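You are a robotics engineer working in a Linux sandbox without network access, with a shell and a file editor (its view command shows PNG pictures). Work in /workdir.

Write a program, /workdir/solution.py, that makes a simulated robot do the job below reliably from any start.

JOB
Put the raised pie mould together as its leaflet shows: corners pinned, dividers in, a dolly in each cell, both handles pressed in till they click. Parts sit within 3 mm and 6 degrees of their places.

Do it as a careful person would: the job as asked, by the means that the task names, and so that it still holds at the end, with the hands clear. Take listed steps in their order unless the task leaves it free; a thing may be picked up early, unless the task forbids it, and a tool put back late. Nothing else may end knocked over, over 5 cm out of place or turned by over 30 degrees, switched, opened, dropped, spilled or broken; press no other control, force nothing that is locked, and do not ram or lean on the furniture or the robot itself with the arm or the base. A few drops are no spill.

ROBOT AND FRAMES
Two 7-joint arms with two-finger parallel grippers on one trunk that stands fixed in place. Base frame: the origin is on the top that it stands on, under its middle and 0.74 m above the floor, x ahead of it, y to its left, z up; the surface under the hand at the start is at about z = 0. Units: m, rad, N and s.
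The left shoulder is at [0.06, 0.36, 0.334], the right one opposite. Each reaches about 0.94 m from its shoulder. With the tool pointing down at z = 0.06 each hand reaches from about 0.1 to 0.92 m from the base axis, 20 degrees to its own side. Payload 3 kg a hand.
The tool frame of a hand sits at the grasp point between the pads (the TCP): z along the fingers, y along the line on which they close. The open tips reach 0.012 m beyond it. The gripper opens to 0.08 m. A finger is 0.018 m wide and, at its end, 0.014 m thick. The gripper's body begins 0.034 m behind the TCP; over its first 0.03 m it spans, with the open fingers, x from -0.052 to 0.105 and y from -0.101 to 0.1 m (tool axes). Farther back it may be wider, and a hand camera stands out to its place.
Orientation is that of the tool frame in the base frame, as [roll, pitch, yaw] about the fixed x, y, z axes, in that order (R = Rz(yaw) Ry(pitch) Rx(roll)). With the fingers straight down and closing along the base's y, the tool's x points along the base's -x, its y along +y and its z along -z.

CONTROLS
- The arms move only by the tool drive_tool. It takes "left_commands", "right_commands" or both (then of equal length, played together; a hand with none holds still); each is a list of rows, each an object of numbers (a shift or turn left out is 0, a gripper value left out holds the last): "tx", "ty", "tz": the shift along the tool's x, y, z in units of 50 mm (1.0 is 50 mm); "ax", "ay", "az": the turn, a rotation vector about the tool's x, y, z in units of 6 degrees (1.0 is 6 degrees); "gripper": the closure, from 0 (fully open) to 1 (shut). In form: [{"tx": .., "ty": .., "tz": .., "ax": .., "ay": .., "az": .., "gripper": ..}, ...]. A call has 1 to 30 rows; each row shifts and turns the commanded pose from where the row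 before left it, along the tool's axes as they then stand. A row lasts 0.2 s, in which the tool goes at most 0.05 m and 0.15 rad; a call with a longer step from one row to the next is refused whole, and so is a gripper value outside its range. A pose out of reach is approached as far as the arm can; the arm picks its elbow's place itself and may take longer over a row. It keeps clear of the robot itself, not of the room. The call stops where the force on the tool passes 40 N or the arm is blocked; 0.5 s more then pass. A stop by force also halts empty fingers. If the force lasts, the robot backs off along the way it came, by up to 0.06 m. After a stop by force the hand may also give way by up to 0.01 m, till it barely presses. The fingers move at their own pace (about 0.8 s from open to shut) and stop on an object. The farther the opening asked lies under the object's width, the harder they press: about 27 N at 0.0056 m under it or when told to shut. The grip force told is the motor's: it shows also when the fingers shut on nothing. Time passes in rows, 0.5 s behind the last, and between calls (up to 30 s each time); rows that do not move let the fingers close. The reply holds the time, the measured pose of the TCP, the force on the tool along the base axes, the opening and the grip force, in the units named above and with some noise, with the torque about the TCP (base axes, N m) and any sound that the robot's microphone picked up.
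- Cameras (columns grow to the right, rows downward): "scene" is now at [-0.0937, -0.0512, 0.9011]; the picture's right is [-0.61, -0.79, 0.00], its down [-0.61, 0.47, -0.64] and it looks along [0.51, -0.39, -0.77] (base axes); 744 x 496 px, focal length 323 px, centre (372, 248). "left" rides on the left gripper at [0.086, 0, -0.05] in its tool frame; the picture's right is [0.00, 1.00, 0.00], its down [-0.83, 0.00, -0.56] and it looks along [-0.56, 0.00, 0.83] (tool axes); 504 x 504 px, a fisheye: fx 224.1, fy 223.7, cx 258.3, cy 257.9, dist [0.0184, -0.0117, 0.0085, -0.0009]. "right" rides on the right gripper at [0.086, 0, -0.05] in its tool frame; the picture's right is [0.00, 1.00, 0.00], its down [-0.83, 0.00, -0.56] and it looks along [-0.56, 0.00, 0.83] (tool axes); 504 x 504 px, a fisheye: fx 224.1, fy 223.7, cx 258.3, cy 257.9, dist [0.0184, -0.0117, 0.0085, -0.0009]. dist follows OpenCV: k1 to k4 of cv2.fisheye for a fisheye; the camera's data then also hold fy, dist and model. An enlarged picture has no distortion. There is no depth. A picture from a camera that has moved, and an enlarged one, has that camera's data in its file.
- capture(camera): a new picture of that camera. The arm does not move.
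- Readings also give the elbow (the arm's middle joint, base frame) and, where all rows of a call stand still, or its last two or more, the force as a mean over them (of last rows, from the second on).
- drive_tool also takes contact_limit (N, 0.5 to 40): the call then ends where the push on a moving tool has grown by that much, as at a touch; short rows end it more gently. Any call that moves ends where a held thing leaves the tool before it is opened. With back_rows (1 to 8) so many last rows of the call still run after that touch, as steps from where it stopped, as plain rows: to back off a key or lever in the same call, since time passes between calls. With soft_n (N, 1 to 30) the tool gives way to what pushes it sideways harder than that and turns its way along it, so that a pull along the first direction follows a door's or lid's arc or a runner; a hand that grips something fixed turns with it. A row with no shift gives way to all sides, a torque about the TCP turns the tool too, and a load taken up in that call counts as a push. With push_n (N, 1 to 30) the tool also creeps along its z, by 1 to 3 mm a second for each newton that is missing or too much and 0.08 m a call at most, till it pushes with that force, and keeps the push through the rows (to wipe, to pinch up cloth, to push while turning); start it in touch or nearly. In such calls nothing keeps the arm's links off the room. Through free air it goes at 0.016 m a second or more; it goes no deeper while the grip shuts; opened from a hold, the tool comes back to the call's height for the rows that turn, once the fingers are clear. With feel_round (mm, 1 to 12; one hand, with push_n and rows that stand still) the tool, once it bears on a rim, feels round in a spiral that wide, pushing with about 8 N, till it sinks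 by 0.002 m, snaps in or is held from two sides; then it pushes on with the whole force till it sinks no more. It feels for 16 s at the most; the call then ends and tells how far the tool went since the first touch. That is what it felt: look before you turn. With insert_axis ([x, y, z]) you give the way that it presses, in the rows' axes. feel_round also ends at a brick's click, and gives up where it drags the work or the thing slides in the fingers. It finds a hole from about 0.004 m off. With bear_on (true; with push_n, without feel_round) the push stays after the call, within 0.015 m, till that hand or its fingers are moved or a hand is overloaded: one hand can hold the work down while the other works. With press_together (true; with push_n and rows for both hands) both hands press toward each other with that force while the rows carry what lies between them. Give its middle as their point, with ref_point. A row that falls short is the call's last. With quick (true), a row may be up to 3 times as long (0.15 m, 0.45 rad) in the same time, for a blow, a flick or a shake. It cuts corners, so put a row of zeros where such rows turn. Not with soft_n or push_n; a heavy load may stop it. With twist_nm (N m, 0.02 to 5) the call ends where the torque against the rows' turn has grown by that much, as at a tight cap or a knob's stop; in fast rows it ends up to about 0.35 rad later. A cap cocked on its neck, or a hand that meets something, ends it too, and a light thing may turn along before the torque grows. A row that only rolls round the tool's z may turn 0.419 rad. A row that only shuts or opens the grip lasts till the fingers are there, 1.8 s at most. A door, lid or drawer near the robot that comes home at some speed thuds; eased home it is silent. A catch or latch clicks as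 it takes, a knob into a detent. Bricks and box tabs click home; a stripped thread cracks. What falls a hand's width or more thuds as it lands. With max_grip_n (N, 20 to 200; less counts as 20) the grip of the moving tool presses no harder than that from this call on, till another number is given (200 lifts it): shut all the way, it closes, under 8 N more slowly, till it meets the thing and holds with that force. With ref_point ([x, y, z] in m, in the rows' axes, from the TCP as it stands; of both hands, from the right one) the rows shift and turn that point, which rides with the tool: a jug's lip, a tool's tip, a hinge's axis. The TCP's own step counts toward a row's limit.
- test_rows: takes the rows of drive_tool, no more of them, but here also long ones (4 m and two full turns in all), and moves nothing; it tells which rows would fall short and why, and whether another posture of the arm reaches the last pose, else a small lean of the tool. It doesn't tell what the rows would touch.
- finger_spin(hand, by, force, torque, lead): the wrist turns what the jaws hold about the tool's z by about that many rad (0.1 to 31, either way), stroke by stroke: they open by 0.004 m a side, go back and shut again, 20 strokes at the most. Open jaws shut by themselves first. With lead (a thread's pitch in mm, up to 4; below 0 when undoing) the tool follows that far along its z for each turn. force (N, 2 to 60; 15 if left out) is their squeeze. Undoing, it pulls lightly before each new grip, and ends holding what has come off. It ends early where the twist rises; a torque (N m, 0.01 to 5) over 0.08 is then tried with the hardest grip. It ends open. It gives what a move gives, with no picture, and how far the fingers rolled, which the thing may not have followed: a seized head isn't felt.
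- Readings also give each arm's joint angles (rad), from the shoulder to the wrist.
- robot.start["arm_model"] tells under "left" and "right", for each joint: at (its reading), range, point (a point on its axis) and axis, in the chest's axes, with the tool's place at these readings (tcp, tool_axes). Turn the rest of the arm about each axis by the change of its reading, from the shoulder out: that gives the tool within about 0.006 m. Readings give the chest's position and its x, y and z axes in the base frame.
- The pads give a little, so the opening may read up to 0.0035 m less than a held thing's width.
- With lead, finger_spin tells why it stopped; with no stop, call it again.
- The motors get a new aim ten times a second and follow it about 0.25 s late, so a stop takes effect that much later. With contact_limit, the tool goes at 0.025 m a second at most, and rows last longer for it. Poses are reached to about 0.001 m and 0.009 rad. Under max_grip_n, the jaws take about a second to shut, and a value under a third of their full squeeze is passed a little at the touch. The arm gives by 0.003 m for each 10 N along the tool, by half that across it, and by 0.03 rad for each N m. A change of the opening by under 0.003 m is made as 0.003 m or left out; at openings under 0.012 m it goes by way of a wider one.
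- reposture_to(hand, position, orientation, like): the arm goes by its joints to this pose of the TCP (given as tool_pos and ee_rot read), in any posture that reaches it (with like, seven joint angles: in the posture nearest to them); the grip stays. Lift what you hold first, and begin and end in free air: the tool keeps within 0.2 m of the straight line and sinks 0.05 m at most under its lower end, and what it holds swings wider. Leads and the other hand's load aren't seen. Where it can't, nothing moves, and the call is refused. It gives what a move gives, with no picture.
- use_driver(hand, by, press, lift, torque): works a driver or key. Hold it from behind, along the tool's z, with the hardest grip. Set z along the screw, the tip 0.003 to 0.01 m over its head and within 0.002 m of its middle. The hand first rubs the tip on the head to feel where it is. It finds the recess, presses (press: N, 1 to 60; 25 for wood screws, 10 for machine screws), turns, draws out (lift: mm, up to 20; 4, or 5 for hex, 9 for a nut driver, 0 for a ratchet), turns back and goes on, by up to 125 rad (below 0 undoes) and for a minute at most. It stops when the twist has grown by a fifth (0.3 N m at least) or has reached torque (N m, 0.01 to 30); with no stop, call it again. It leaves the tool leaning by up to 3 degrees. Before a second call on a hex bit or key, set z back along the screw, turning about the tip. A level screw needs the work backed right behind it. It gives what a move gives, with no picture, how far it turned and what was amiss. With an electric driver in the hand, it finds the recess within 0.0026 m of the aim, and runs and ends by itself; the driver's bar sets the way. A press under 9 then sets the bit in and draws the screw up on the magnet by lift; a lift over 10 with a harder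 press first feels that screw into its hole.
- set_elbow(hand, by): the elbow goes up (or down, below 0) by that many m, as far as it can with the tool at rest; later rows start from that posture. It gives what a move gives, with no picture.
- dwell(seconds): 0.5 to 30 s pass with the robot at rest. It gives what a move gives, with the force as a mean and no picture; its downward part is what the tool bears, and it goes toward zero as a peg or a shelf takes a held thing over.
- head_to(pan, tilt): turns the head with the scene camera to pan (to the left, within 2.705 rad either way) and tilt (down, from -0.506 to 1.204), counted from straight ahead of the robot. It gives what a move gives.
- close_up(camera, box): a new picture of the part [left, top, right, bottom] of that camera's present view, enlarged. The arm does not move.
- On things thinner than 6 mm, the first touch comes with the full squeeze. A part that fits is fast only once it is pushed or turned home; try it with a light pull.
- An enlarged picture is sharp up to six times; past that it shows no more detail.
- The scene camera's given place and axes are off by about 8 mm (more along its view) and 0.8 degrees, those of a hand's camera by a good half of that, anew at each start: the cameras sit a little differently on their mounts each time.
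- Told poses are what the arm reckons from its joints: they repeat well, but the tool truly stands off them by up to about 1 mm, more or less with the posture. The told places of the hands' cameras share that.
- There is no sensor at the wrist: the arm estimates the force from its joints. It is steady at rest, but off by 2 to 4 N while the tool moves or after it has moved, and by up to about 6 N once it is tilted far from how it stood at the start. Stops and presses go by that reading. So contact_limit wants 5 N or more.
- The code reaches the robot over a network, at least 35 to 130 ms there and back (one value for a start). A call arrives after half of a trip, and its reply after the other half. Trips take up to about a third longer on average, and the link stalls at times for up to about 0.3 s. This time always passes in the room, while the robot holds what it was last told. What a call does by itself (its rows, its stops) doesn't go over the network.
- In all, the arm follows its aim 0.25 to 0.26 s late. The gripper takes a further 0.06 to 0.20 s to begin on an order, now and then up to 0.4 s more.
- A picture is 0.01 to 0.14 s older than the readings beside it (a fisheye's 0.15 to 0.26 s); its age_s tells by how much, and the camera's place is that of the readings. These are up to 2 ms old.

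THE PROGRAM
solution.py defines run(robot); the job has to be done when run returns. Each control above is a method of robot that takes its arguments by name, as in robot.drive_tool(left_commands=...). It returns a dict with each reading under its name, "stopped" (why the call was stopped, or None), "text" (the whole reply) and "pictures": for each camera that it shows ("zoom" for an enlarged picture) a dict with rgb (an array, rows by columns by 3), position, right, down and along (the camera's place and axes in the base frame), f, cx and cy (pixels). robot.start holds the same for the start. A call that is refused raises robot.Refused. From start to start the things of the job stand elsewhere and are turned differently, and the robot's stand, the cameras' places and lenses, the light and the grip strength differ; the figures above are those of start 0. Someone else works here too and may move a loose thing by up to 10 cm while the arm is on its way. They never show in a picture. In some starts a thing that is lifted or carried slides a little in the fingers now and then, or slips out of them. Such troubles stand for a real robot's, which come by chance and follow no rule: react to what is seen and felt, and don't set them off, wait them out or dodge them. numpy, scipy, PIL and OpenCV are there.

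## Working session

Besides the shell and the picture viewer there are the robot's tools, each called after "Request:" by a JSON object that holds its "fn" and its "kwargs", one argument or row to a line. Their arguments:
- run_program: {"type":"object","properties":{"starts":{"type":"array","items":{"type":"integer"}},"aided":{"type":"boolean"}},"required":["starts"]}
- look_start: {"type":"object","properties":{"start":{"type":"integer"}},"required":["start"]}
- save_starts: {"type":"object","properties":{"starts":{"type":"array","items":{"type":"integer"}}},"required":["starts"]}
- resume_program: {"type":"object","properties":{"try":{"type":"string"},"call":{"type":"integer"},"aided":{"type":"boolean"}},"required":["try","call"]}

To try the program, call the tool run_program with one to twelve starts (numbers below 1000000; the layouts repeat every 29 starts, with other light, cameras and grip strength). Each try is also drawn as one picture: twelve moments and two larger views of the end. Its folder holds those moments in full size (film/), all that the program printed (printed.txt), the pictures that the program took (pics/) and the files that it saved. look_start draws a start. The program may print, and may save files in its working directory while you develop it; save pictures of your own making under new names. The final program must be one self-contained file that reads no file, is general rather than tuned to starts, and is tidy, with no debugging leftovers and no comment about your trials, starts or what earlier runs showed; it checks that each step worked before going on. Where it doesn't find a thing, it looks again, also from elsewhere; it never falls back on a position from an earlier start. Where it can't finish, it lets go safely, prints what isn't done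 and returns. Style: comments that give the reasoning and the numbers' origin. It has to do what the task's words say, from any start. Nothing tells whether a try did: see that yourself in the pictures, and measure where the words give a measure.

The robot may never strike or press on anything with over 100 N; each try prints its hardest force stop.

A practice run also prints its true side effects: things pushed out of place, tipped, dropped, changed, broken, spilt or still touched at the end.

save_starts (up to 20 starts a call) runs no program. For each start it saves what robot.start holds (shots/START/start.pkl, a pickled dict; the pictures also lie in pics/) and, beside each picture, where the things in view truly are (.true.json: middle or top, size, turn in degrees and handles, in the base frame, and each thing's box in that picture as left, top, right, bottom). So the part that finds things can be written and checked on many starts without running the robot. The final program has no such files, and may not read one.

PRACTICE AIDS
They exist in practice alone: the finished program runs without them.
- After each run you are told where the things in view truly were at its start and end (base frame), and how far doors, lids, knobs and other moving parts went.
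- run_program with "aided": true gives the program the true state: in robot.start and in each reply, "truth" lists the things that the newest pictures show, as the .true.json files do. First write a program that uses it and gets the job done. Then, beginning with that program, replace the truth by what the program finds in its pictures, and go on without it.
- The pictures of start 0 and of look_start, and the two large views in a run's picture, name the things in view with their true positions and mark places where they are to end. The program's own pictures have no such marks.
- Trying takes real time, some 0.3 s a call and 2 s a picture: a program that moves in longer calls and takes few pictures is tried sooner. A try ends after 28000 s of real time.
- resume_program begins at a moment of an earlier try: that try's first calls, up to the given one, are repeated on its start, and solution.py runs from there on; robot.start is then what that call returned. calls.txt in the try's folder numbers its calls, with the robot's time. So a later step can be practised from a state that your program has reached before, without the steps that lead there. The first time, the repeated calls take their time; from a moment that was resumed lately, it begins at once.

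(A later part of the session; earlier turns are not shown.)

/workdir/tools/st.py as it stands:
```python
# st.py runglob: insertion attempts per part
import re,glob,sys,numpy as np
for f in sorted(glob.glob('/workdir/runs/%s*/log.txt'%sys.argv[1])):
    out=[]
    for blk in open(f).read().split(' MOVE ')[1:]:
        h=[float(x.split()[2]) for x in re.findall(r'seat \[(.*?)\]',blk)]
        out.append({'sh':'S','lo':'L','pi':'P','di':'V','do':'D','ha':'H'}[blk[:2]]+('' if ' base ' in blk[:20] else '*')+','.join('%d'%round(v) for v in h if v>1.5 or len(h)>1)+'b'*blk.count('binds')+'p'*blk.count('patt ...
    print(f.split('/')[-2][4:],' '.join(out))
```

Request:
{"fn": "run_program", "kwargs": {
  "starts": [106,107,96,87,95,100,101,104,108,113]
}}

```text
start 106: the program ran to its end; ended at 982 s after 669 calls; force stops 0; side effects: none; picture: runs/018_start106/film.png
truly, at the start (base frame, m): mould base middle [0.304, -0.428, 0.007], turned -10.0 degrees; long mould wall middle [0.292, -0.186, 0.044], turned -97.0 degrees; short mould wall middle [0.239, -0.123, 0.044], turned -97.0 degrees; copper divider middle [0.179, -0.116, 0.048], turned -97.0 degrees; long mould wall middle [0.351, -0.194, 0.044], turned -97.0 degrees; short mould wall middle [0.225, -0.234, 0.044], turned -97.0 degrees; copper divider middle [0.166, -0.227, 0.048], turned -97.0 degrees; corner pin middle [0.368, -0.593, 0.048], turned -79.0 degrees; corner pin middle [0.375, -0.636, 0.048], turned -79.0 degrees; corner pin middle [0.414, -0.584, 0.048], turned -79.0 degrees; corner pin middle [0.421, -0.627, 0.048], turned -79.0 degrees; pie dolly middle [0.598, -0.654, 0.045], turned -90.0 degrees; pie dolly middle [0.121, -0.519, 0.045], turned 91.0 degrees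; mould handle middle [0.32, -0.582, 0.043], turned 11.0 degrees; mould handle middle [0.336, -0.662, 0.043], turned 11.0 degrees; upper tree biscuit middle [0.475, 0.077, 0.046], turned -90.0 degrees
truly, at the end (base frame, m): mould base middle [0.341, -0.462, 0.007], turned -2.0 degrees; long mould wall middle [0.341, -0.494, 0.04], turned 179.0 degrees; short mould wall middle [0.431, -0.464, 0.04], turned 89.0 degrees; copper divider middle [0.371, -0.462, 0.053], turned 89.0 degrees; long mould wall middle [0.342, -0.429, 0.04], turned -2.0 degrees; short mould wall middle [0.251, -0.46, 0.04], turned -91.0 degrees; copper divider middle [0.312, -0.46, 0.053], turned 89.0 degrees; corner pin middle [0.432, -0.433, 0.049], turned -48.0 degrees; corner pin middle [0.431, -0.496, 0.049], turned -46.0 degrees; pie dolly middle [0.341, -0.462, 0.059], turned 88.0 degrees; pie dolly middle [0.282, -0.46, 0.059], turned -2.0 degrees; pie dolly middle [0.4, -0.464, 0.059], turned 178.0 degrees; mould handle middle [0.55, -0.652, 0.011], turned -20.0 degrees; mould handle middle [0.336, -0.662, 0.043], turned 11.0 degrees; pin block middle [0.374, -0.613, 0.016], turned -79.0 degrees; pie mould leaflet middle [0.59, -0.348, 0.133], turned -86.0 degrees
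Starting a step again: the handle does not go into its place.
Starting a step again: the handle does not go into its place.
Starting a step again: the handle does not go into its place.
Starting a step again: the handle does not go into its place.
Traceback (most recent call last):
  File "solution.py", line 1881, in run
    try: _run(robot)
         ~~~~^^^^^^^
  File "solution.py", line 1863, in run
    Job(robot).assemble()
    ~~~~~~~~~~~~~~~~~~~^^
  File "solution.py", line 1856, in assemble
    part = self.persist(lambda: self.move_part(kind))
  File "solution.py", line 1829, in persist
    raise Trouble(trouble)
<run_path>.Trouble: the arm was stopped on its way

start 107: the program ran to its end; ended at 1497 s after 1033 calls; force stops 0; side effects: mould handle is still touched; picture: runs/018_start107/film.png
truly, at the start (base frame, m): mould base middle [0.226, -0.31, 0.007], turned 93.0 degrees; long mould wall middle [0.413, -0.025, 0.044], turned -100.0 degrees; short mould wall middle [0.364, 0.041, 0.044], turned -100.0 degrees; copper divider middle [0.305, 0.051, 0.048], turned -100.0 degrees; long mould wall middle [0.472, -0.036, 0.044], turned -100.0 degrees; short mould wall middle [0.344, -0.07, 0.044], turned -100.0 degrees; copper divider middle [0.285, -0.059, 0.048], turned -100.0 degrees; corner pin middle [0.422, -0.555, 0.048], turned -103.0 degrees; corner pin middle [0.411, -0.597, 0.048], turned -103.0 degrees; corner pin middle [0.467, -0.565, 0.048], turned -103.0 degrees; corner pin middle [0.456, -0.607, 0.048], turned -103.0 degrees; pie dolly middle [0.382, -0.439, 0.045], turned -119.0 degrees; pie dolly middle [0.243, -0.528, 0.045], turned -130.0 degrees; pie dolly middle [0.391, -0.304, 0.045], turned -122.0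 degrees; mould handle middle [0.383, -0.526, 0.043], turned -13.0 degrees; mould handle middle [0.364, -0.606, 0.043], turned -13.0 degrees
truly, at the end (base frame, m): mould base middle [0.283, -0.261, 0.007], turned 93.0 degrees; long mould wall middle [0.315, -0.26, 0.04], turned -87.0 degrees; short mould wall middle [0.278, -0.172, 0.04], turned -177.0 degrees; copper divider middle [0.281, -0.233, 0.053], turned -177.0 degrees; long mould wall middle [0.251, -0.263, 0.04], turned 93.0 degrees; short mould wall middle [0.288, -0.351, 0.04], turned -177.0 degrees; copper divider middle [0.285, -0.291, 0.053], turned -177.0 degrees; corner pin middle [0.31, -0.17, 0.049], turned -42.0 degrees; corner pin middle [0.32, -0.35, 0.049], turned 161.0 degrees; corner pin middle [0.247, -0.173, 0.049], turned -109.0 degrees; corner pin middle [0.256, -0.353, 0.049], turned -132.0 degrees; pie dolly middle [0.285, -0.262, 0.059], turned -87.0 degrees; pie dolly middle [0.286, -0.321, 0.059], turned -177.0 degrees; pie dolly middle [0.281, -0.202, 0.059], turned -87.0 degrees; mould handle middle [0.277, -0.142, 0.025], turned 93.0 degrees; mould handle middle [0.287, -0.38, 0.17], turned -87.0 degrees
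Starting a step again: the long wall does not go into its place.
Starting a step again: the handle does not go into its place.
Starting a step again: the handle does not go into its place.
Starting a step again: the handle does not go into its place.
Starting a step again: the handle does not go into its place.
Starting a step again: the handle does not go into its place.
Traceback (most recent call last):
  File "solution.py", line 1881, in run
    try: _run(robot)
         ~~~~^^^^^^^
  File "solution.py", line 1863, in run
    Job(robot).assemble()
    ~~~~~~~~~~~~~~~~~~~^^
  File "solution.py", line 1856, in assemble
    part = self.persist(lambda: self.move_part(kind))
  File "solution.py", line 1829, in persist
    raise Trouble(trouble)
<run_path>.Trouble: the handle does not go into its place

start 96: the program ran to its end; ended at 732 s after 497 calls; force stops 0; side effects: none; picture: runs/018_start96/film.png
truly, at the start (base frame, m): mould base middle [0.272, -0.398, 0.007], turned 175.0 degrees; long mould wall middle [0.351, -0.081, 0.044], turned -97.0 degrees; short mould wall middle [0.298, -0.018, 0.044], turned -97.0 degrees; copper divider middle [0.238, -0.011, 0.048], turned -97.0 degrees; long mould wall middle [0.41, -0.088, 0.044], turned -97.0 degrees; short mould wall middle [0.285, -0.129, 0.044], turned -97.0 degrees; copper divider middle [0.225, -0.122, 0.048], turned -97.0 degrees; corner pin middle [0.426, -0.525, 0.048], turned -89.0 degrees; corner pin middle [0.426, -0.568, 0.048], turned -89.0 degrees; corner pin middle [0.472, -0.523, 0.048], turned -89.0 degrees; corner pin middle [0.472, -0.567, 0.048], turned -89.0 degrees; pie dolly middle [0.19, -0.534, 0.045], turned -35.0 degrees; pie dolly middle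 [0.547, -0.598, 0.045], turned -131.0 degrees; pie dolly middle [0.29, -0.564, 0.045], turned -4.0 degrees; mould handle middle [0.381, -0.505, 0.043], turned 1.0 degrees; mould handle middle [0.382, -0.587, 0.043], turned 1.0 degrees
truly, at the end (base frame, m): mould base middle [0.375, -0.423, 0.007], turned -178.0 degrees; long mould wall middle [0.376, -0.455, 0.04], turned -178.0 degrees; short mould wall middle [0.465, -0.419, 0.04], turned 92.0 degrees; copper divider middle [0.404, -0.421, 0.053], turned 92.0 degrees; long mould wall middle [0.374, -0.391, 0.04], turned 2.0 degrees; short mould wall middle [0.285, -0.426, 0.04], turned 93.0 degrees; copper divider middle [0.346, -0.423, 0.053], turned 92.0 degrees; corner pin middle [0.464, -0.388, 0.049], turned -43.0 degrees; corner pin middle [0.283, -0.395, 0.049], turned -109.0 degrees; corner pin middle [0.467, -0.451, 0.049], turned -43.0 degrees; corner pin middle [0.286, -0.458, 0.049], turned -155.0 degrees; pie dolly middle [0.435, -0.42, 0.059], turned 3.0 degrees; pie dolly middle [0.316, -0.426, 0.059], turned 3.0 degrees; pie dolly middle [0.375, -0.423, 0.059], turned 2.0 degrees; mould handle middle [0.381, -0.505, 0.043], turned 1.0 degrees; mould handle middle [0.195, -0.498, 0.008], turned 63.0 degrees
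Starting a step again: the arm fell short.
Starting a step again: the arm was stopped on its way.
Starting a step again: the handle is not to be seen.
Starting a step again: the handle is not to be seen.
Traceback (most recent call last):
  File "solution.py", line 1881, in run
    try: _run(robot)
         ~~~~^^^^^^^
  File "solution.py", line 1863, in run
    Job(robot).assemble()
    ~~~~~~~~~~~~~~~~~~~^^
  File "solution.py", line 1856, in assemble
    part = self.persist(lambda: self.move_part(kind))
  File "solution.py", line 1829, in persist
    raise Trouble(trouble)
<run_path>.Trouble: the handle is not to be seen

start 87: the program ran to its end; ended at 615 s after 439 calls; force stops 0; side effects: none; picture: runs/018_start87/film.png
truly, at the start (base frame, m): mould base middle [0.377, -0.489, 0.007], turned -89.0 degrees; long mould wall middle [0.344, -0.222, 0.044], turned -85.0 degrees; short mould wall middle [0.279, -0.172, 0.044], turned -85.0 degrees; copper divider middle [0.22, -0.177, 0.048], turned -85.0 degrees; long mould wall middle [0.404, -0.216, 0.044], turned -85.0 degrees; short mould wall middle [0.29, -0.283, 0.044], turned -85.0 degrees; copper divider middle [0.23, -0.289, 0.048], turned -85.0 degrees; corner pin middle [0.414, -0.726, 0.048], turned -127.0 degrees; corner pin middle [0.388, -0.76, 0.048], turned -127.0 degrees; corner pin middle [0.452, -0.753, 0.048], turned -127.0 degrees; corner pin middle [0.425, -0.787, 0.048], turned -127.0 degrees; pie dolly middle [0.102, -0.633, 0.045], turned 110.0 degrees; pie dolly middle [0.202, -0.64, 0.045], turned -52.0 degrees; pie dolly middle [0.152, -0.485, 0.045], turned -137.0 degrees; mould handle middle [0.39, -0.683, 0.043], turned -37.0 degrees; mould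 handle middle [0.341, -0.749, 0.043], turned -37.0 degrees
truly, at the end (base frame, m): mould base middle [0.377, -0.489, 0.007], turned -89.0 degrees; long mould wall middle [0.345, -0.49, 0.04], turned 91.0 degrees; short mould wall middle [0.379, -0.579, 0.04], turned -179.0 degrees; copper divider middle [0.378, -0.518, 0.053], turned -179.0 degrees; long mould wall middle [0.409, -0.488, 0.04], turned -89.0 degrees; short mould wall middle [0.375, -0.399, 0.04], turned 1.0 degrees; copper divider middle [0.376, -0.46, 0.053], turned -179.0 degrees; corner pin middle [0.411, -0.579, 0.049], turned -136.0 degrees; corner pin middle [0.407, -0.398, 0.049], turned -109.0 degrees; corner pin middle [0.347, -0.581, 0.049], turned -158.0 degrees; corner pin middle [0.343, -0.4, 0.049], turned -157.0 degrees; pie dolly middle [0.377, -0.489, 0.059], turned 91.0 degrees; pie dolly middle [0.375, -0.43, 0.059], turned 1.0 degrees; pie dolly middle [0.378, -0.549, 0.059], turned -179.0 degrees; mould handle middle [0.379, -0.609, 0.025], turned -89.0 degrees; mould handle middle [0.374, -0.369, 0.025], turned -89.0 degrees

start 95: the program ran to its end; ended at 1264 s after 935 calls; force stops 0; side effects: mould handle is still touched; picture: runs/018_start95/film.png
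truly, at the start (base frame, m): mould base middle [0.277, -0.462, 0.007], turned -5.0 degrees; long mould wall middle [0.286, -0.164, 0.044], turned -77.0 degrees; short mould wall middle [0.215, -0.123, 0.044], turned -77.0 degrees; copper divider middle [0.157, -0.136, 0.048], turned -77.0 degrees; long mould wall middle [0.345, -0.15, 0.044], turned -77.0 degrees; short mould wall middle [0.24, -0.232, 0.044], turned -77.0 degrees; copper divider middle [0.182, -0.245, 0.048], turned -77.0 degrees; corner pin middle [0.424, -0.619, 0.048], turned -78.0 degrees; corner pin middle [0.432, -0.661, 0.048], turned -78.0 degrees; corner pin middle [0.469, -0.608, 0.048], turned -78.0 degrees; corner pin middle [0.477, -0.651, 0.048], turned -78.0 degrees; pie dolly middle [0.447, -0.326, 0.045], turned -96.0 degrees; pie dolly middle [0.187, -0.609, 0.045], turned 44.0 degrees; pie dolly middle [0.298, -0.665, 0.045], turned 15.0 degrees; mould handle middle [0.376, -0.608, 0.043], turned 12.0 degrees; mould handle middle [0.393, -0.689, 0.043], turned 12.0 degrees
truly, at the end (base frame, m): mould base middle [0.366, -0.469, 0.007], turned -6.0 degrees; long mould wall middle [0.369, -0.437, 0.04], turned -6.0 degrees; short mould wall middle [0.456, -0.478, 0.04], turned 84.0 degrees; copper divider middle [0.396, -0.472, 0.053], turned 85.0 degrees; long mould wall middle [0.363, -0.501, 0.04], turned 174.0 degrees; short mould wall middle [0.277, -0.46, 0.04], turned 85.0 degrees; copper divider middle [0.338, -0.465, 0.053], turned 85.0 degrees; corner pin middle [0.459, -0.446, 0.049], turned -49.0 degrees; corner pin middle [0.279, -0.428, 0.049], turned -118.0 degrees; corner pin middle [0.452, -0.51, 0.049], turned -51.0 degrees; corner pin middle [0.273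, -0.492, 0.049], turned -99.0 degrees; pie dolly middle [0.425, -0.475, 0.059], turned -96.0 degrees; pie dolly middle [0.367, -0.469, 0.059], turned 84.0 degrees; pie dolly middle [0.308, -0.463, 0.059], turned -6.0 degrees; mould handle middle [0.483, -0.48, 0.168], turned -6.0 degrees; mould handle middle [0.393, -0.688, 0.043], turned 12.0 degrees
Starting a step again: the long wall does not go into its place.
Starting a step again: the divider does not go into its place.
Starting a step again: the handle does not go into its place.
Starting a step again: the handle does not go into its place.
Starting a step again: the handle does not go into its place.
Starting a step again: the handle does not go into its place.
Traceback (most recent call last):
  File "solution.py", line 1881, in run
    try: _run(robot)
         ~~~~^^^^^^^
  File "solution.py", line 1863, in run
    Job(robot).assemble()
    ~~~~~~~~~~~~~~~~~~~^^
  File "solution.py", line 1856, in assemble
    part = self.persist(lambda: self.move_part(kind))
  File "solution.py", line 1829, in persist
    raise Trouble(trouble)
<run_path>.Trouble: the handle does not go into its place

start 100: the program ran to its end; ended at 1160 s after 782 calls; force stops 0; side effects: mould handle is still touched; picture: runs/018_start100/film.png
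truly, at the start (base frame, m): mould base middle [0.318, -0.467, 0.007], turned -9.0 degrees; long mould wall middle [0.323, -0.184, 0.044], turned -87.0 degrees; short mould wall middle [0.26, -0.132, 0.044], turned -87.0 degrees; copper divider middle [0.2, -0.135, 0.048], turned -87.0 degrees; long mould wall middle [0.383, -0.181, 0.044], turned -87.0 degrees; short mould wall middle [0.266, -0.244, 0.044], turned -87.0 degrees; copper divider middle [0.206, -0.247, 0.048], turned -87.0 degrees; corner pin middle [0.32, -0.668, 0.048], turned -126.0 degrees; corner pin middle [0.294, -0.702, 0.048], turned -126.0 degrees; corner pin middle [0.358, -0.694, 0.048], turned -126.0 degrees; corner pin middle [0.331, -0.729, 0.048], turned -126.0 degrees; pie dolly middle [0.163, -0.612, 0.045], turned 56.0 degrees; pie dolly middle [0.134, -0.749, 0.045], turned 114.0 degrees; pie dolly middle [0.506, -0.765, 0.045], turned 19.0 degrees; mould handle middle [0.295, -0.626, 0.043], turned -36.0 degrees; mould handle middle [0.247, -0.692, 0.043], turned -36.0 degrees
truly, at the end (base frame, m): mould base middle [0.324, -0.512, 0.007], turned -9.0 degrees; long mould wall middle [0.328, -0.48, 0.04], turned -9.0 degrees; short mould wall middle [0.413, -0.526, 0.04], turned -99.0 degrees; copper divider middle [0.352, -0.516, 0.053], turned 81.0 degrees; long mould wall middle [0.318, -0.544, 0.04], turned 171.0 degrees; short mould wall middle [0.235, -0.498, 0.04], turned -99.0 degrees; copper divider middle [0.294, -0.507, 0.053], turned 81.0 degrees; corner pin middle [0.408, -0.557, 0.049], turned -146.0 degrees; corner pin middle [0.229, -0.529, 0.049], turned -55.0 degrees; corner pin middle [0.417, -0.495, 0.049], turned -76.0 degrees; corner pin middle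 [0.239, -0.466, 0.049], turned -144.0 degrees; pie dolly middle [0.381, -0.522, 0.059], turned 81.0 degrees; pie dolly middle [0.323, -0.512, 0.059], turned 171.0 degrees; pie dolly middle [0.265, -0.503, 0.059], turned -100.0 degrees; mould handle middle [0.438, -0.531, 0.168], turned -9.0 degrees; mould handle middle [0.247, -0.692, 0.043], turned -36.0 degrees
Starting a step again: the handle does not go into its place.
Starting a step again: the handle does not go into its place.
Starting a step again: the handle does not go into its place.
Starting a step again: the handle does not go into its place.
Traceback (most recent call last):
  File "solution.py", line 1881, in run
    try: _run(robot)
         ~~~~^^^^^^^
  File "solution.py", line 1863, in run
    Job(robot).assemble()
    ~~~~~~~~~~~~~~~~~~~^^
  File "solution.py", line 1856, in assemble
    part = self.persist(lambda: self.move_part(kind))
  File "solution.py", line 1829, in persist
    raise Trouble(trouble)
<run_path>.Trouble: the handle does not go into its place

start 101: the program ran to its end; ended at 629 s after 407 calls; force stops 0; side effects: none; picture: runs/018_start101/film.png
truly, at the start (base frame, m): mould base middle [0.241, -0.177, 0.007], turned -174.0 degrees; long mould wall middle [0.394, 0.104, 0.044], turned -82.0 degrees; short mould wall middle [0.327, 0.151, 0.044], turned -82.0 degrees; copper divider middle [0.267, 0.142, 0.048], turned -82.0 degrees; long mould wall middle [0.454, 0.113, 0.044], turned -82.0 degrees; short mould wall middle [0.343, 0.04, 0.044], turned -82.0 degrees; copper divider middle [0.284, 0.031, 0.048], turned -82.0 degrees; corner pin middle [0.439, -0.403, 0.048], turned -97.0 degrees; corner pin middle [0.433, -0.446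, 0.048], turned -97.0 degrees; corner pin middle [0.485, -0.408, 0.048], turned -97.0 degrees; corner pin middle [0.479, -0.451, 0.048], turned -97.0 degrees; pie dolly middle [0.444, -0.546, 0.045], turned -127.0 degrees; pie dolly middle [0.281, -0.369, 0.045], turned -146.0 degrees; pie dolly middle [0.252, -0.457, 0.045], turned -77.0 degrees; mould handle middle [0.397, -0.378, 0.043], turned -7.0 degrees; mould handle middle [0.387, -0.459, 0.043], turned -7.0 degrees
truly, at the end (base frame, m): mould base middle [0.314, -0.168, 0.007], turned -174.0 degrees; long mould wall middle [0.318, -0.2, 0.04], turned -174.0 degrees; short mould wall middle [0.404, -0.158, 0.04], turned -84.0 degrees; copper divider middle [0.343, -0.165, 0.053], turned -84.0 degrees; long mould wall middle [0.311, -0.136, 0.04], turned 6.0 degrees; short mould wall middle [0.224, -0.178, 0.04], turned -84.0 degrees; copper divider middle [0.286, -0.171, 0.053], turned -84.0 degrees; corner pin middle [0.401, -0.126, 0.049], turned -40.0 degrees; corner pin middle [0.222, -0.146, 0.049], turned -38.0 degrees; corner pin middle [0.407, -0.19, 0.049], turned -44.0 degrees; corner pin middle [0.228, -0.209, 0.049], turned -151.0 degrees; pie dolly middle [0.256, -0.174, 0.059], turned 96.0 degrees; pie dolly middle [0.373, -0.161, 0.059], turned -174.0 degrees; pie dolly middle [0.315, -0.168, 0.059], turned -84.0 degrees; mould handle middle [0.434, -0.155, 0.025], turned 6.0 degrees; mould handle middle [0.195, -0.181, 0.025], turned -174.0 degrees

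start 104: the program ran to its end; ended at 1026 s after 815 calls; force stops 0; side effects: mould divider is still touched; picture: runs/018_start104/film.png
truly, at the start (base frame, m): mould base middle [0.294, -0.469, 0.007], turned -172.0 degrees; long mould wall middle [0.31, -0.204, 0.044], turned -94.0 degrees; short mould wall middle [0.254, -0.144, 0.044], turned -94.0 degrees; copper divider middle [0.194, -0.141, 0.048], turned -94.0 degrees; long mould wall middle [0.37, -0.208, 0.044], turned -94.0 degrees; short mould wall middle [0.247, -0.256, 0.044], turned -94.0 degrees; copper divider middle [0.187, -0.252, 0.048], turned -94.0 degrees; corner pin middle [0.412, -0.736, 0.048], turned -77.0 degrees; corner pin middle [0.421, -0.778, 0.048], turned -77.0 degrees; corner pin middle [0.457, -0.725, 0.048], turned -77.0 degrees; corner pin middle [0.466, -0.768, 0.048], turned -77.0 degrees; pie dolly middle [0.146, -0.768, 0.045], turned 165.0 degrees; pie dolly middle [0.131, -0.61, 0.045], turned 151.0 degrees; pie dolly middle [0.293, -0.791, 0.045], turned -38.0 degrees; mould handle middle [0.364, -0.727, 0.043], turned 13.0 degrees; mould handle middle [0.382, -0.807, 0.043], turned 13.0 degrees
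truly, at the end (base frame, m): mould base middle [0.366, -0.458, 0.007], turned -172.0 degrees; long mould wall middle [0.37, -0.49, 0.04], turned -172.0 degrees; short mould wall middle [0.455, -0.446, 0.04], turned 98.0 degrees; copper divider middle [0.397, -0.466, 0.234], turned 99.0 degrees; long mould wall middle [0.361, -0.426, 0.04], turned 8.0 degrees; short mould wall middle [0.277, -0.47, 0.04], turned 98.0 degrees; copper divider middle [0.186, -0.252, 0.048], turned -94.0 degrees; corner pin middle [0.451, -0.414, 0.049], turned -43.0 degrees; corner pin middle [0.272, -0.439, 0.049], turned -128.0 degrees; corner pin middle [0.459, -0.477, 0.049], turned -43.0 degrees; corner pin middle [0.281, -0.502, 0.049], turned 165.0 degrees; pie dolly middle [0.146, -0.768, 0.045], turned 165.0 degrees; pie dolly middle [0.131, -0.61, 0.045], turned 151.0 degrees; pie dolly middle [0.293, -0.791, 0.045], turned -38.0 degrees; mould handle middle [0.364, -0.727, 0.043], turned 13.0 degrees; mould handle middle [0.382, -0.807, 0.043], turned 13.0 degrees
Starting a step again: the long wall does not go into its place.
Starting a step again: the long wall does not go into its place.
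Starting a step again: the divider does not go into its place.
Starting a step again: the divider does not go into its place.
Starting a step again: the divider does not go into its place.
Starting a step again: the divider does not go into its place.
Traceback (most recent call last):
  File "solution.py", line 1881, in run
    try: _run(robot)
         ~~~~^^^^^^^
  File "solution.py", line 1863, in run
    Job(robot).assemble()
    ~~~~~~~~~~~~~~~~~~~^^
  File "solution.py", line 1856, in assemble
    part = self.persist(lambda: self.move_part(kind))
  File "solution.py", line 1829, in persist
    raise Trouble(trouble)
<run_path>.Trouble: the divider does not go into its place

start 108: the program ran to its end; ended at 814 s after 604 calls; force stops 0; side effects: mould handle is still touched; picture: runs/018_start108/film.png
truly, at the start (base frame, m): mould base middle [0.293, -0.367, 0.007], turned 18.0 degrees; long mould wall middle [0.346, -0.106, 0.044], turned -83.0 degrees; short mould wall middle [0.279, -0.058, 0.044], turned -83.0 degrees; copper divider middle [0.22, -0.066, 0.048], turned -83.0 degrees; long mould wall middle [0.406, -0.098, 0.044], turned -83.0 degrees; short mould wall middle [0.294, -0.169, 0.044], turned -83.0 degrees; copper divider middle [0.235, -0.177, 0.048], turned -83.0 degrees; corner pin middle [0.399, -0.588, 0.048], turned -89.0 degrees; corner pin middle [0.399, -0.631, 0.048], turned -89.0 degrees; corner pin middle [0.445, -0.586, 0.048], turned -89.0 degrees; corner pin middle [0.445, -0.63, 0.048], turned -89.0 degrees; pie dolly middle [0.385, -0.729, 0.045], turned 81.0 degrees; pie dolly middle [0.253, -0.581, 0.045], turned -88.0 degrees; mould handle middle [0.354, -0.569, 0.043], turned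 1.0 degrees; mould handle middle [0.356, -0.651, 0.043], turned 1.0 degrees; pin block middle [0.402, -0.609, 0.016], turned -89.0 degrees
truly, at the end (base frame, m): mould base middle [0.376, -0.339, 0.007], turned 18.0 degrees; long mould wall middle [0.367, -0.309, 0.04], turned 18.0 degrees; short mould wall middle [0.462, -0.311, 0.04], turned 108.0 degrees; copper divider middle [0.404, -0.33, 0.053], turned 108.0 degrees; long mould wall middle [0.387, -0.37, 0.04], turned -162.0 degrees; short mould wall middle [0.291, -0.367, 0.04], turned 108.0 degrees; copper divider middle [0.349, -0.348, 0.053], turned 108.0 degrees; corner pin middle [0.301, -0.397, 0.049], turned -73.0 degrees; pie dolly middle [0.321, -0.358, 0.059], turned 18.0 degrees; pie dolly middle [0.378, -0.339, 0.059], turned 108.0 degrees; pie dolly middle [0.433, -0.321, 0.059], turned 18.0 degrees; mould handle middle [0.491, -0.302, 0.025], turned 18.0 degrees; mould handle middle [0.265, -0.402, 0.05], turned 11.0 degrees; pin block middle [0.402, -0.609, 0.016], turned -89.0 degrees; mould wall stand middle [0.316, -0.109, 0.009], turned -83.0 degrees; pie mould leaflet middle [0.63, -0.429, 0.133], turned -89.0 degrees
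Starting a step again: the dolly is not under the fingers.
Starting a step again: the arm fell short.
Starting a step again: the arm fell short.
Starting a step again: the arm fell short.
Starting a step again: the arm fell short.
Traceback (most recent call last):
  File "solution.py", line 1881, in run
    try: _run(robot)
         ~~~~^^^^^^^
  File "solution.py", line 1863, in run
    Job(robot).assemble()
    ~~~~~~~~~~~~~~~~~~~^^
  File "solution.py", line 1856, in assemble
    part = self.persist(lambda: self.move_part(kind))
  File "solution.py", line 1829, in persist
    raise Trouble(trouble)
<run_path>.Trouble: the arm fell short

start 113: the program ran to its end; ended at 1311 s after 933 calls; force stops 0; side effects: none; picture: runs/018_start113/film.png
truly, at the start (base frame, m): mould base middle [0.363, -0.192, 0.007], turned -79.0 degrees; long mould wall middle [0.355, 0.105, 0.044], turned -85.0 degrees; short mould wall middle [0.29, 0.156, 0.044], turned -85.0 degrees; copper divider middle [0.23, 0.15, 0.048], turned -85.0 degrees; long mould wall middle [0.415, 0.111, 0.044], turned -85.0 degrees; short mould wall middle [0.301, 0.044, 0.044], turned -85.0 degrees; copper divider middle [0.241, 0.039, 0.048], turned -85.0 degrees; corner pin middle [0.352, -0.429, 0.048], turned -108.0 degrees; corner pin middle [0.338, -0.47, 0.048], turned -108.0 degrees; corner pin middle [0.396, -0.443, 0.048], turned -108.0 degrees; corner pin middle [0.382, -0.484, 0.048], turned -108.0 degrees; pie dolly middle [0.163, -0.24, 0.045], turned -85.0 degrees; pie dolly middle [0.215, -0.103, 0.045], turned -59.0 degrees; pie dolly middle [0.164, -0.507, 0.045], turned 86.0 degrees; mould handle middle [0.316, -0.396, 0.043], turned -18.0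 degrees; mould handle middle [0.29, -0.474, 0.043], turned -18.0 degrees
truly, at the end (base frame, m): mould base middle [0.363, -0.192, 0.007], turned -79.0 degrees; long mould wall middle [0.331, -0.198, 0.04], turned 101.0 degrees; short mould wall middle [0.345, -0.104, 0.04], turned -169.0 degrees; copper divider middle [0.356, -0.164, 0.053], turned 11.0 degrees; long mould wall middle [0.394, -0.186, 0.04], turned -79.0 degrees; short mould wall middle [0.38, -0.281, 0.04], turned -169.0 degrees; copper divider middle [0.368, -0.221, 0.053], turned -169.0 degrees; corner pin middle [0.377, -0.097, 0.049], turned -34.0 degrees; corner pin middle [0.314, -0.11, 0.049], turned -101.0 degrees; corner pin middle [0.411, -0.274, 0.049], turned -124.0 degrees; corner pin middle [0.349, -0.287, 0.049], turned -124.0 degrees; pie dolly middle [0.363, -0.193, 0.059], turned -169.0 degrees; pie dolly middle [0.352, -0.135, 0.059], turned -169.0 degrees; pie dolly middle [0.375, -0.251, 0.059], turned -79.0 degrees; mould handle middle [0.339, -0.075, 0.025], turned 101.0 degrees; mould handle middle [0.386, -0.31, 0.025], turned 101.0 degrees
Starting a step again: the long wall does not go into its place.
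Starting a step again: the dolly is not where it was.
Starting a step again: the dolly is not where it was.
Starting a step again: the dolly is not where it was.
Starting a step again: the dolly is not where it was.
Starting a step again: the dolly does not go into its place.
Starting a step again: the dolly is not where it was.
Starting a step again: the dolly is not where it was.
Starting a step again: the dolly does not go into its place.
Starting a step again: the dolly is not where it was.
Starting a step again: the dolly is not where it was.
Starting a step again: the dolly does not go into its place.
Starting a step again: the dolly is not where it was.
```

```bash
cd /workdir && ls && wc -l src/* && python3 tools/st.py 018 | head -120
```

```text
exp
pics
runs
shots
solution.py
src
start0
tools
view
  105 src/a_head.py
  103 src/b_shape.py
  218 src/c_parts.py
  147 src/d_view.py
  243 src/e_scene.py
  195 src/f_arm.py
  304 src/g_plan.py
  112 src/h_robot.py
  431 src/i_job.py
 1858 total
start100 S S L L9,9,8,8,8,0 Pp Pp Pp Pp V V D D D H-4,-4,-4,-4,-4,-5! H-4,-3,-4,-4,-4,-4! H-3,-4,-4,-3,-5,-4! H-4,-4,-3,-4,-4,-3! H-4,-4,-3,-5,-4,-4
start101 S S L L Pp Pp Pp Pp V V D D D H8,1 H
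start104 S S3bb L9,8,9,9,8,8! L8,10,27,10,9,10! L10,10,10,8,10,2 L Pp Pp Pp Pp V44,42,43,43,39,38! V22,15,14,9,9,10! V10,10,10,8,9,7! V6,5,4,5,5,4! V4,6,6,6,5,4
start106 S S L L Pp Pp Pp Pp V V D D D H-4,-4,-4,-4,-4,-3! H-5,-4,-4,-4,-5,-5! H-4,-4,-4,-4,-4,-4! H-4,-5,-4,-3,-4,-4! H*
start107 S S L9,8,7,9,9,9! L9,8,8,8,8,0 L9,0 Pp Pp Pp Pp V V D D D H6,1 H*9,9,8,8,8,8! H*8,9,0 H-4,-5,-4,-4,-4,-4! H-4,-4,-4,-4,-3,-4! H-4,-4,-4,-4,-3,-3! H-4,-4,-3,-4,-4,-3! H-4,-4,-4,-3,-3,-4
start108 S S L8,-1 L Pp Pp Pp Pp V V D D D! D H H! H! H! H! H
start113 S S L8,8,7,8,8,8! L8,-1 L Pp Pp Pp Pp V V D D D*! D*! D* D! D! D77,76,77,77,77,76! D* D! D! D77,77,77,77,77,77! D* D! D! D78,76,74,77,78,74bbbb! D* D! D H H
start87 S S L L7,8,-1 Pp Pp Pp Pp V V* V D D D H H2
start95 S S L8,0 L7,7,7,7,7,28! L7,-1 P Pp Pp Pp V V*6,6,7,7,6,7! V*3 V D D D H-4,-4,-5,-4,-4,-4! H-4,-4,-4,-4,-4,-4! H-4,-4,-4,-4,-5,-4! H-4,-4,-3,-4,-5,-4! H-4,-4,-4,-3,-4,-3
start96 S S L L8,8,-1bp Pp Pp Pp Pp V V D D D H!!!!
```

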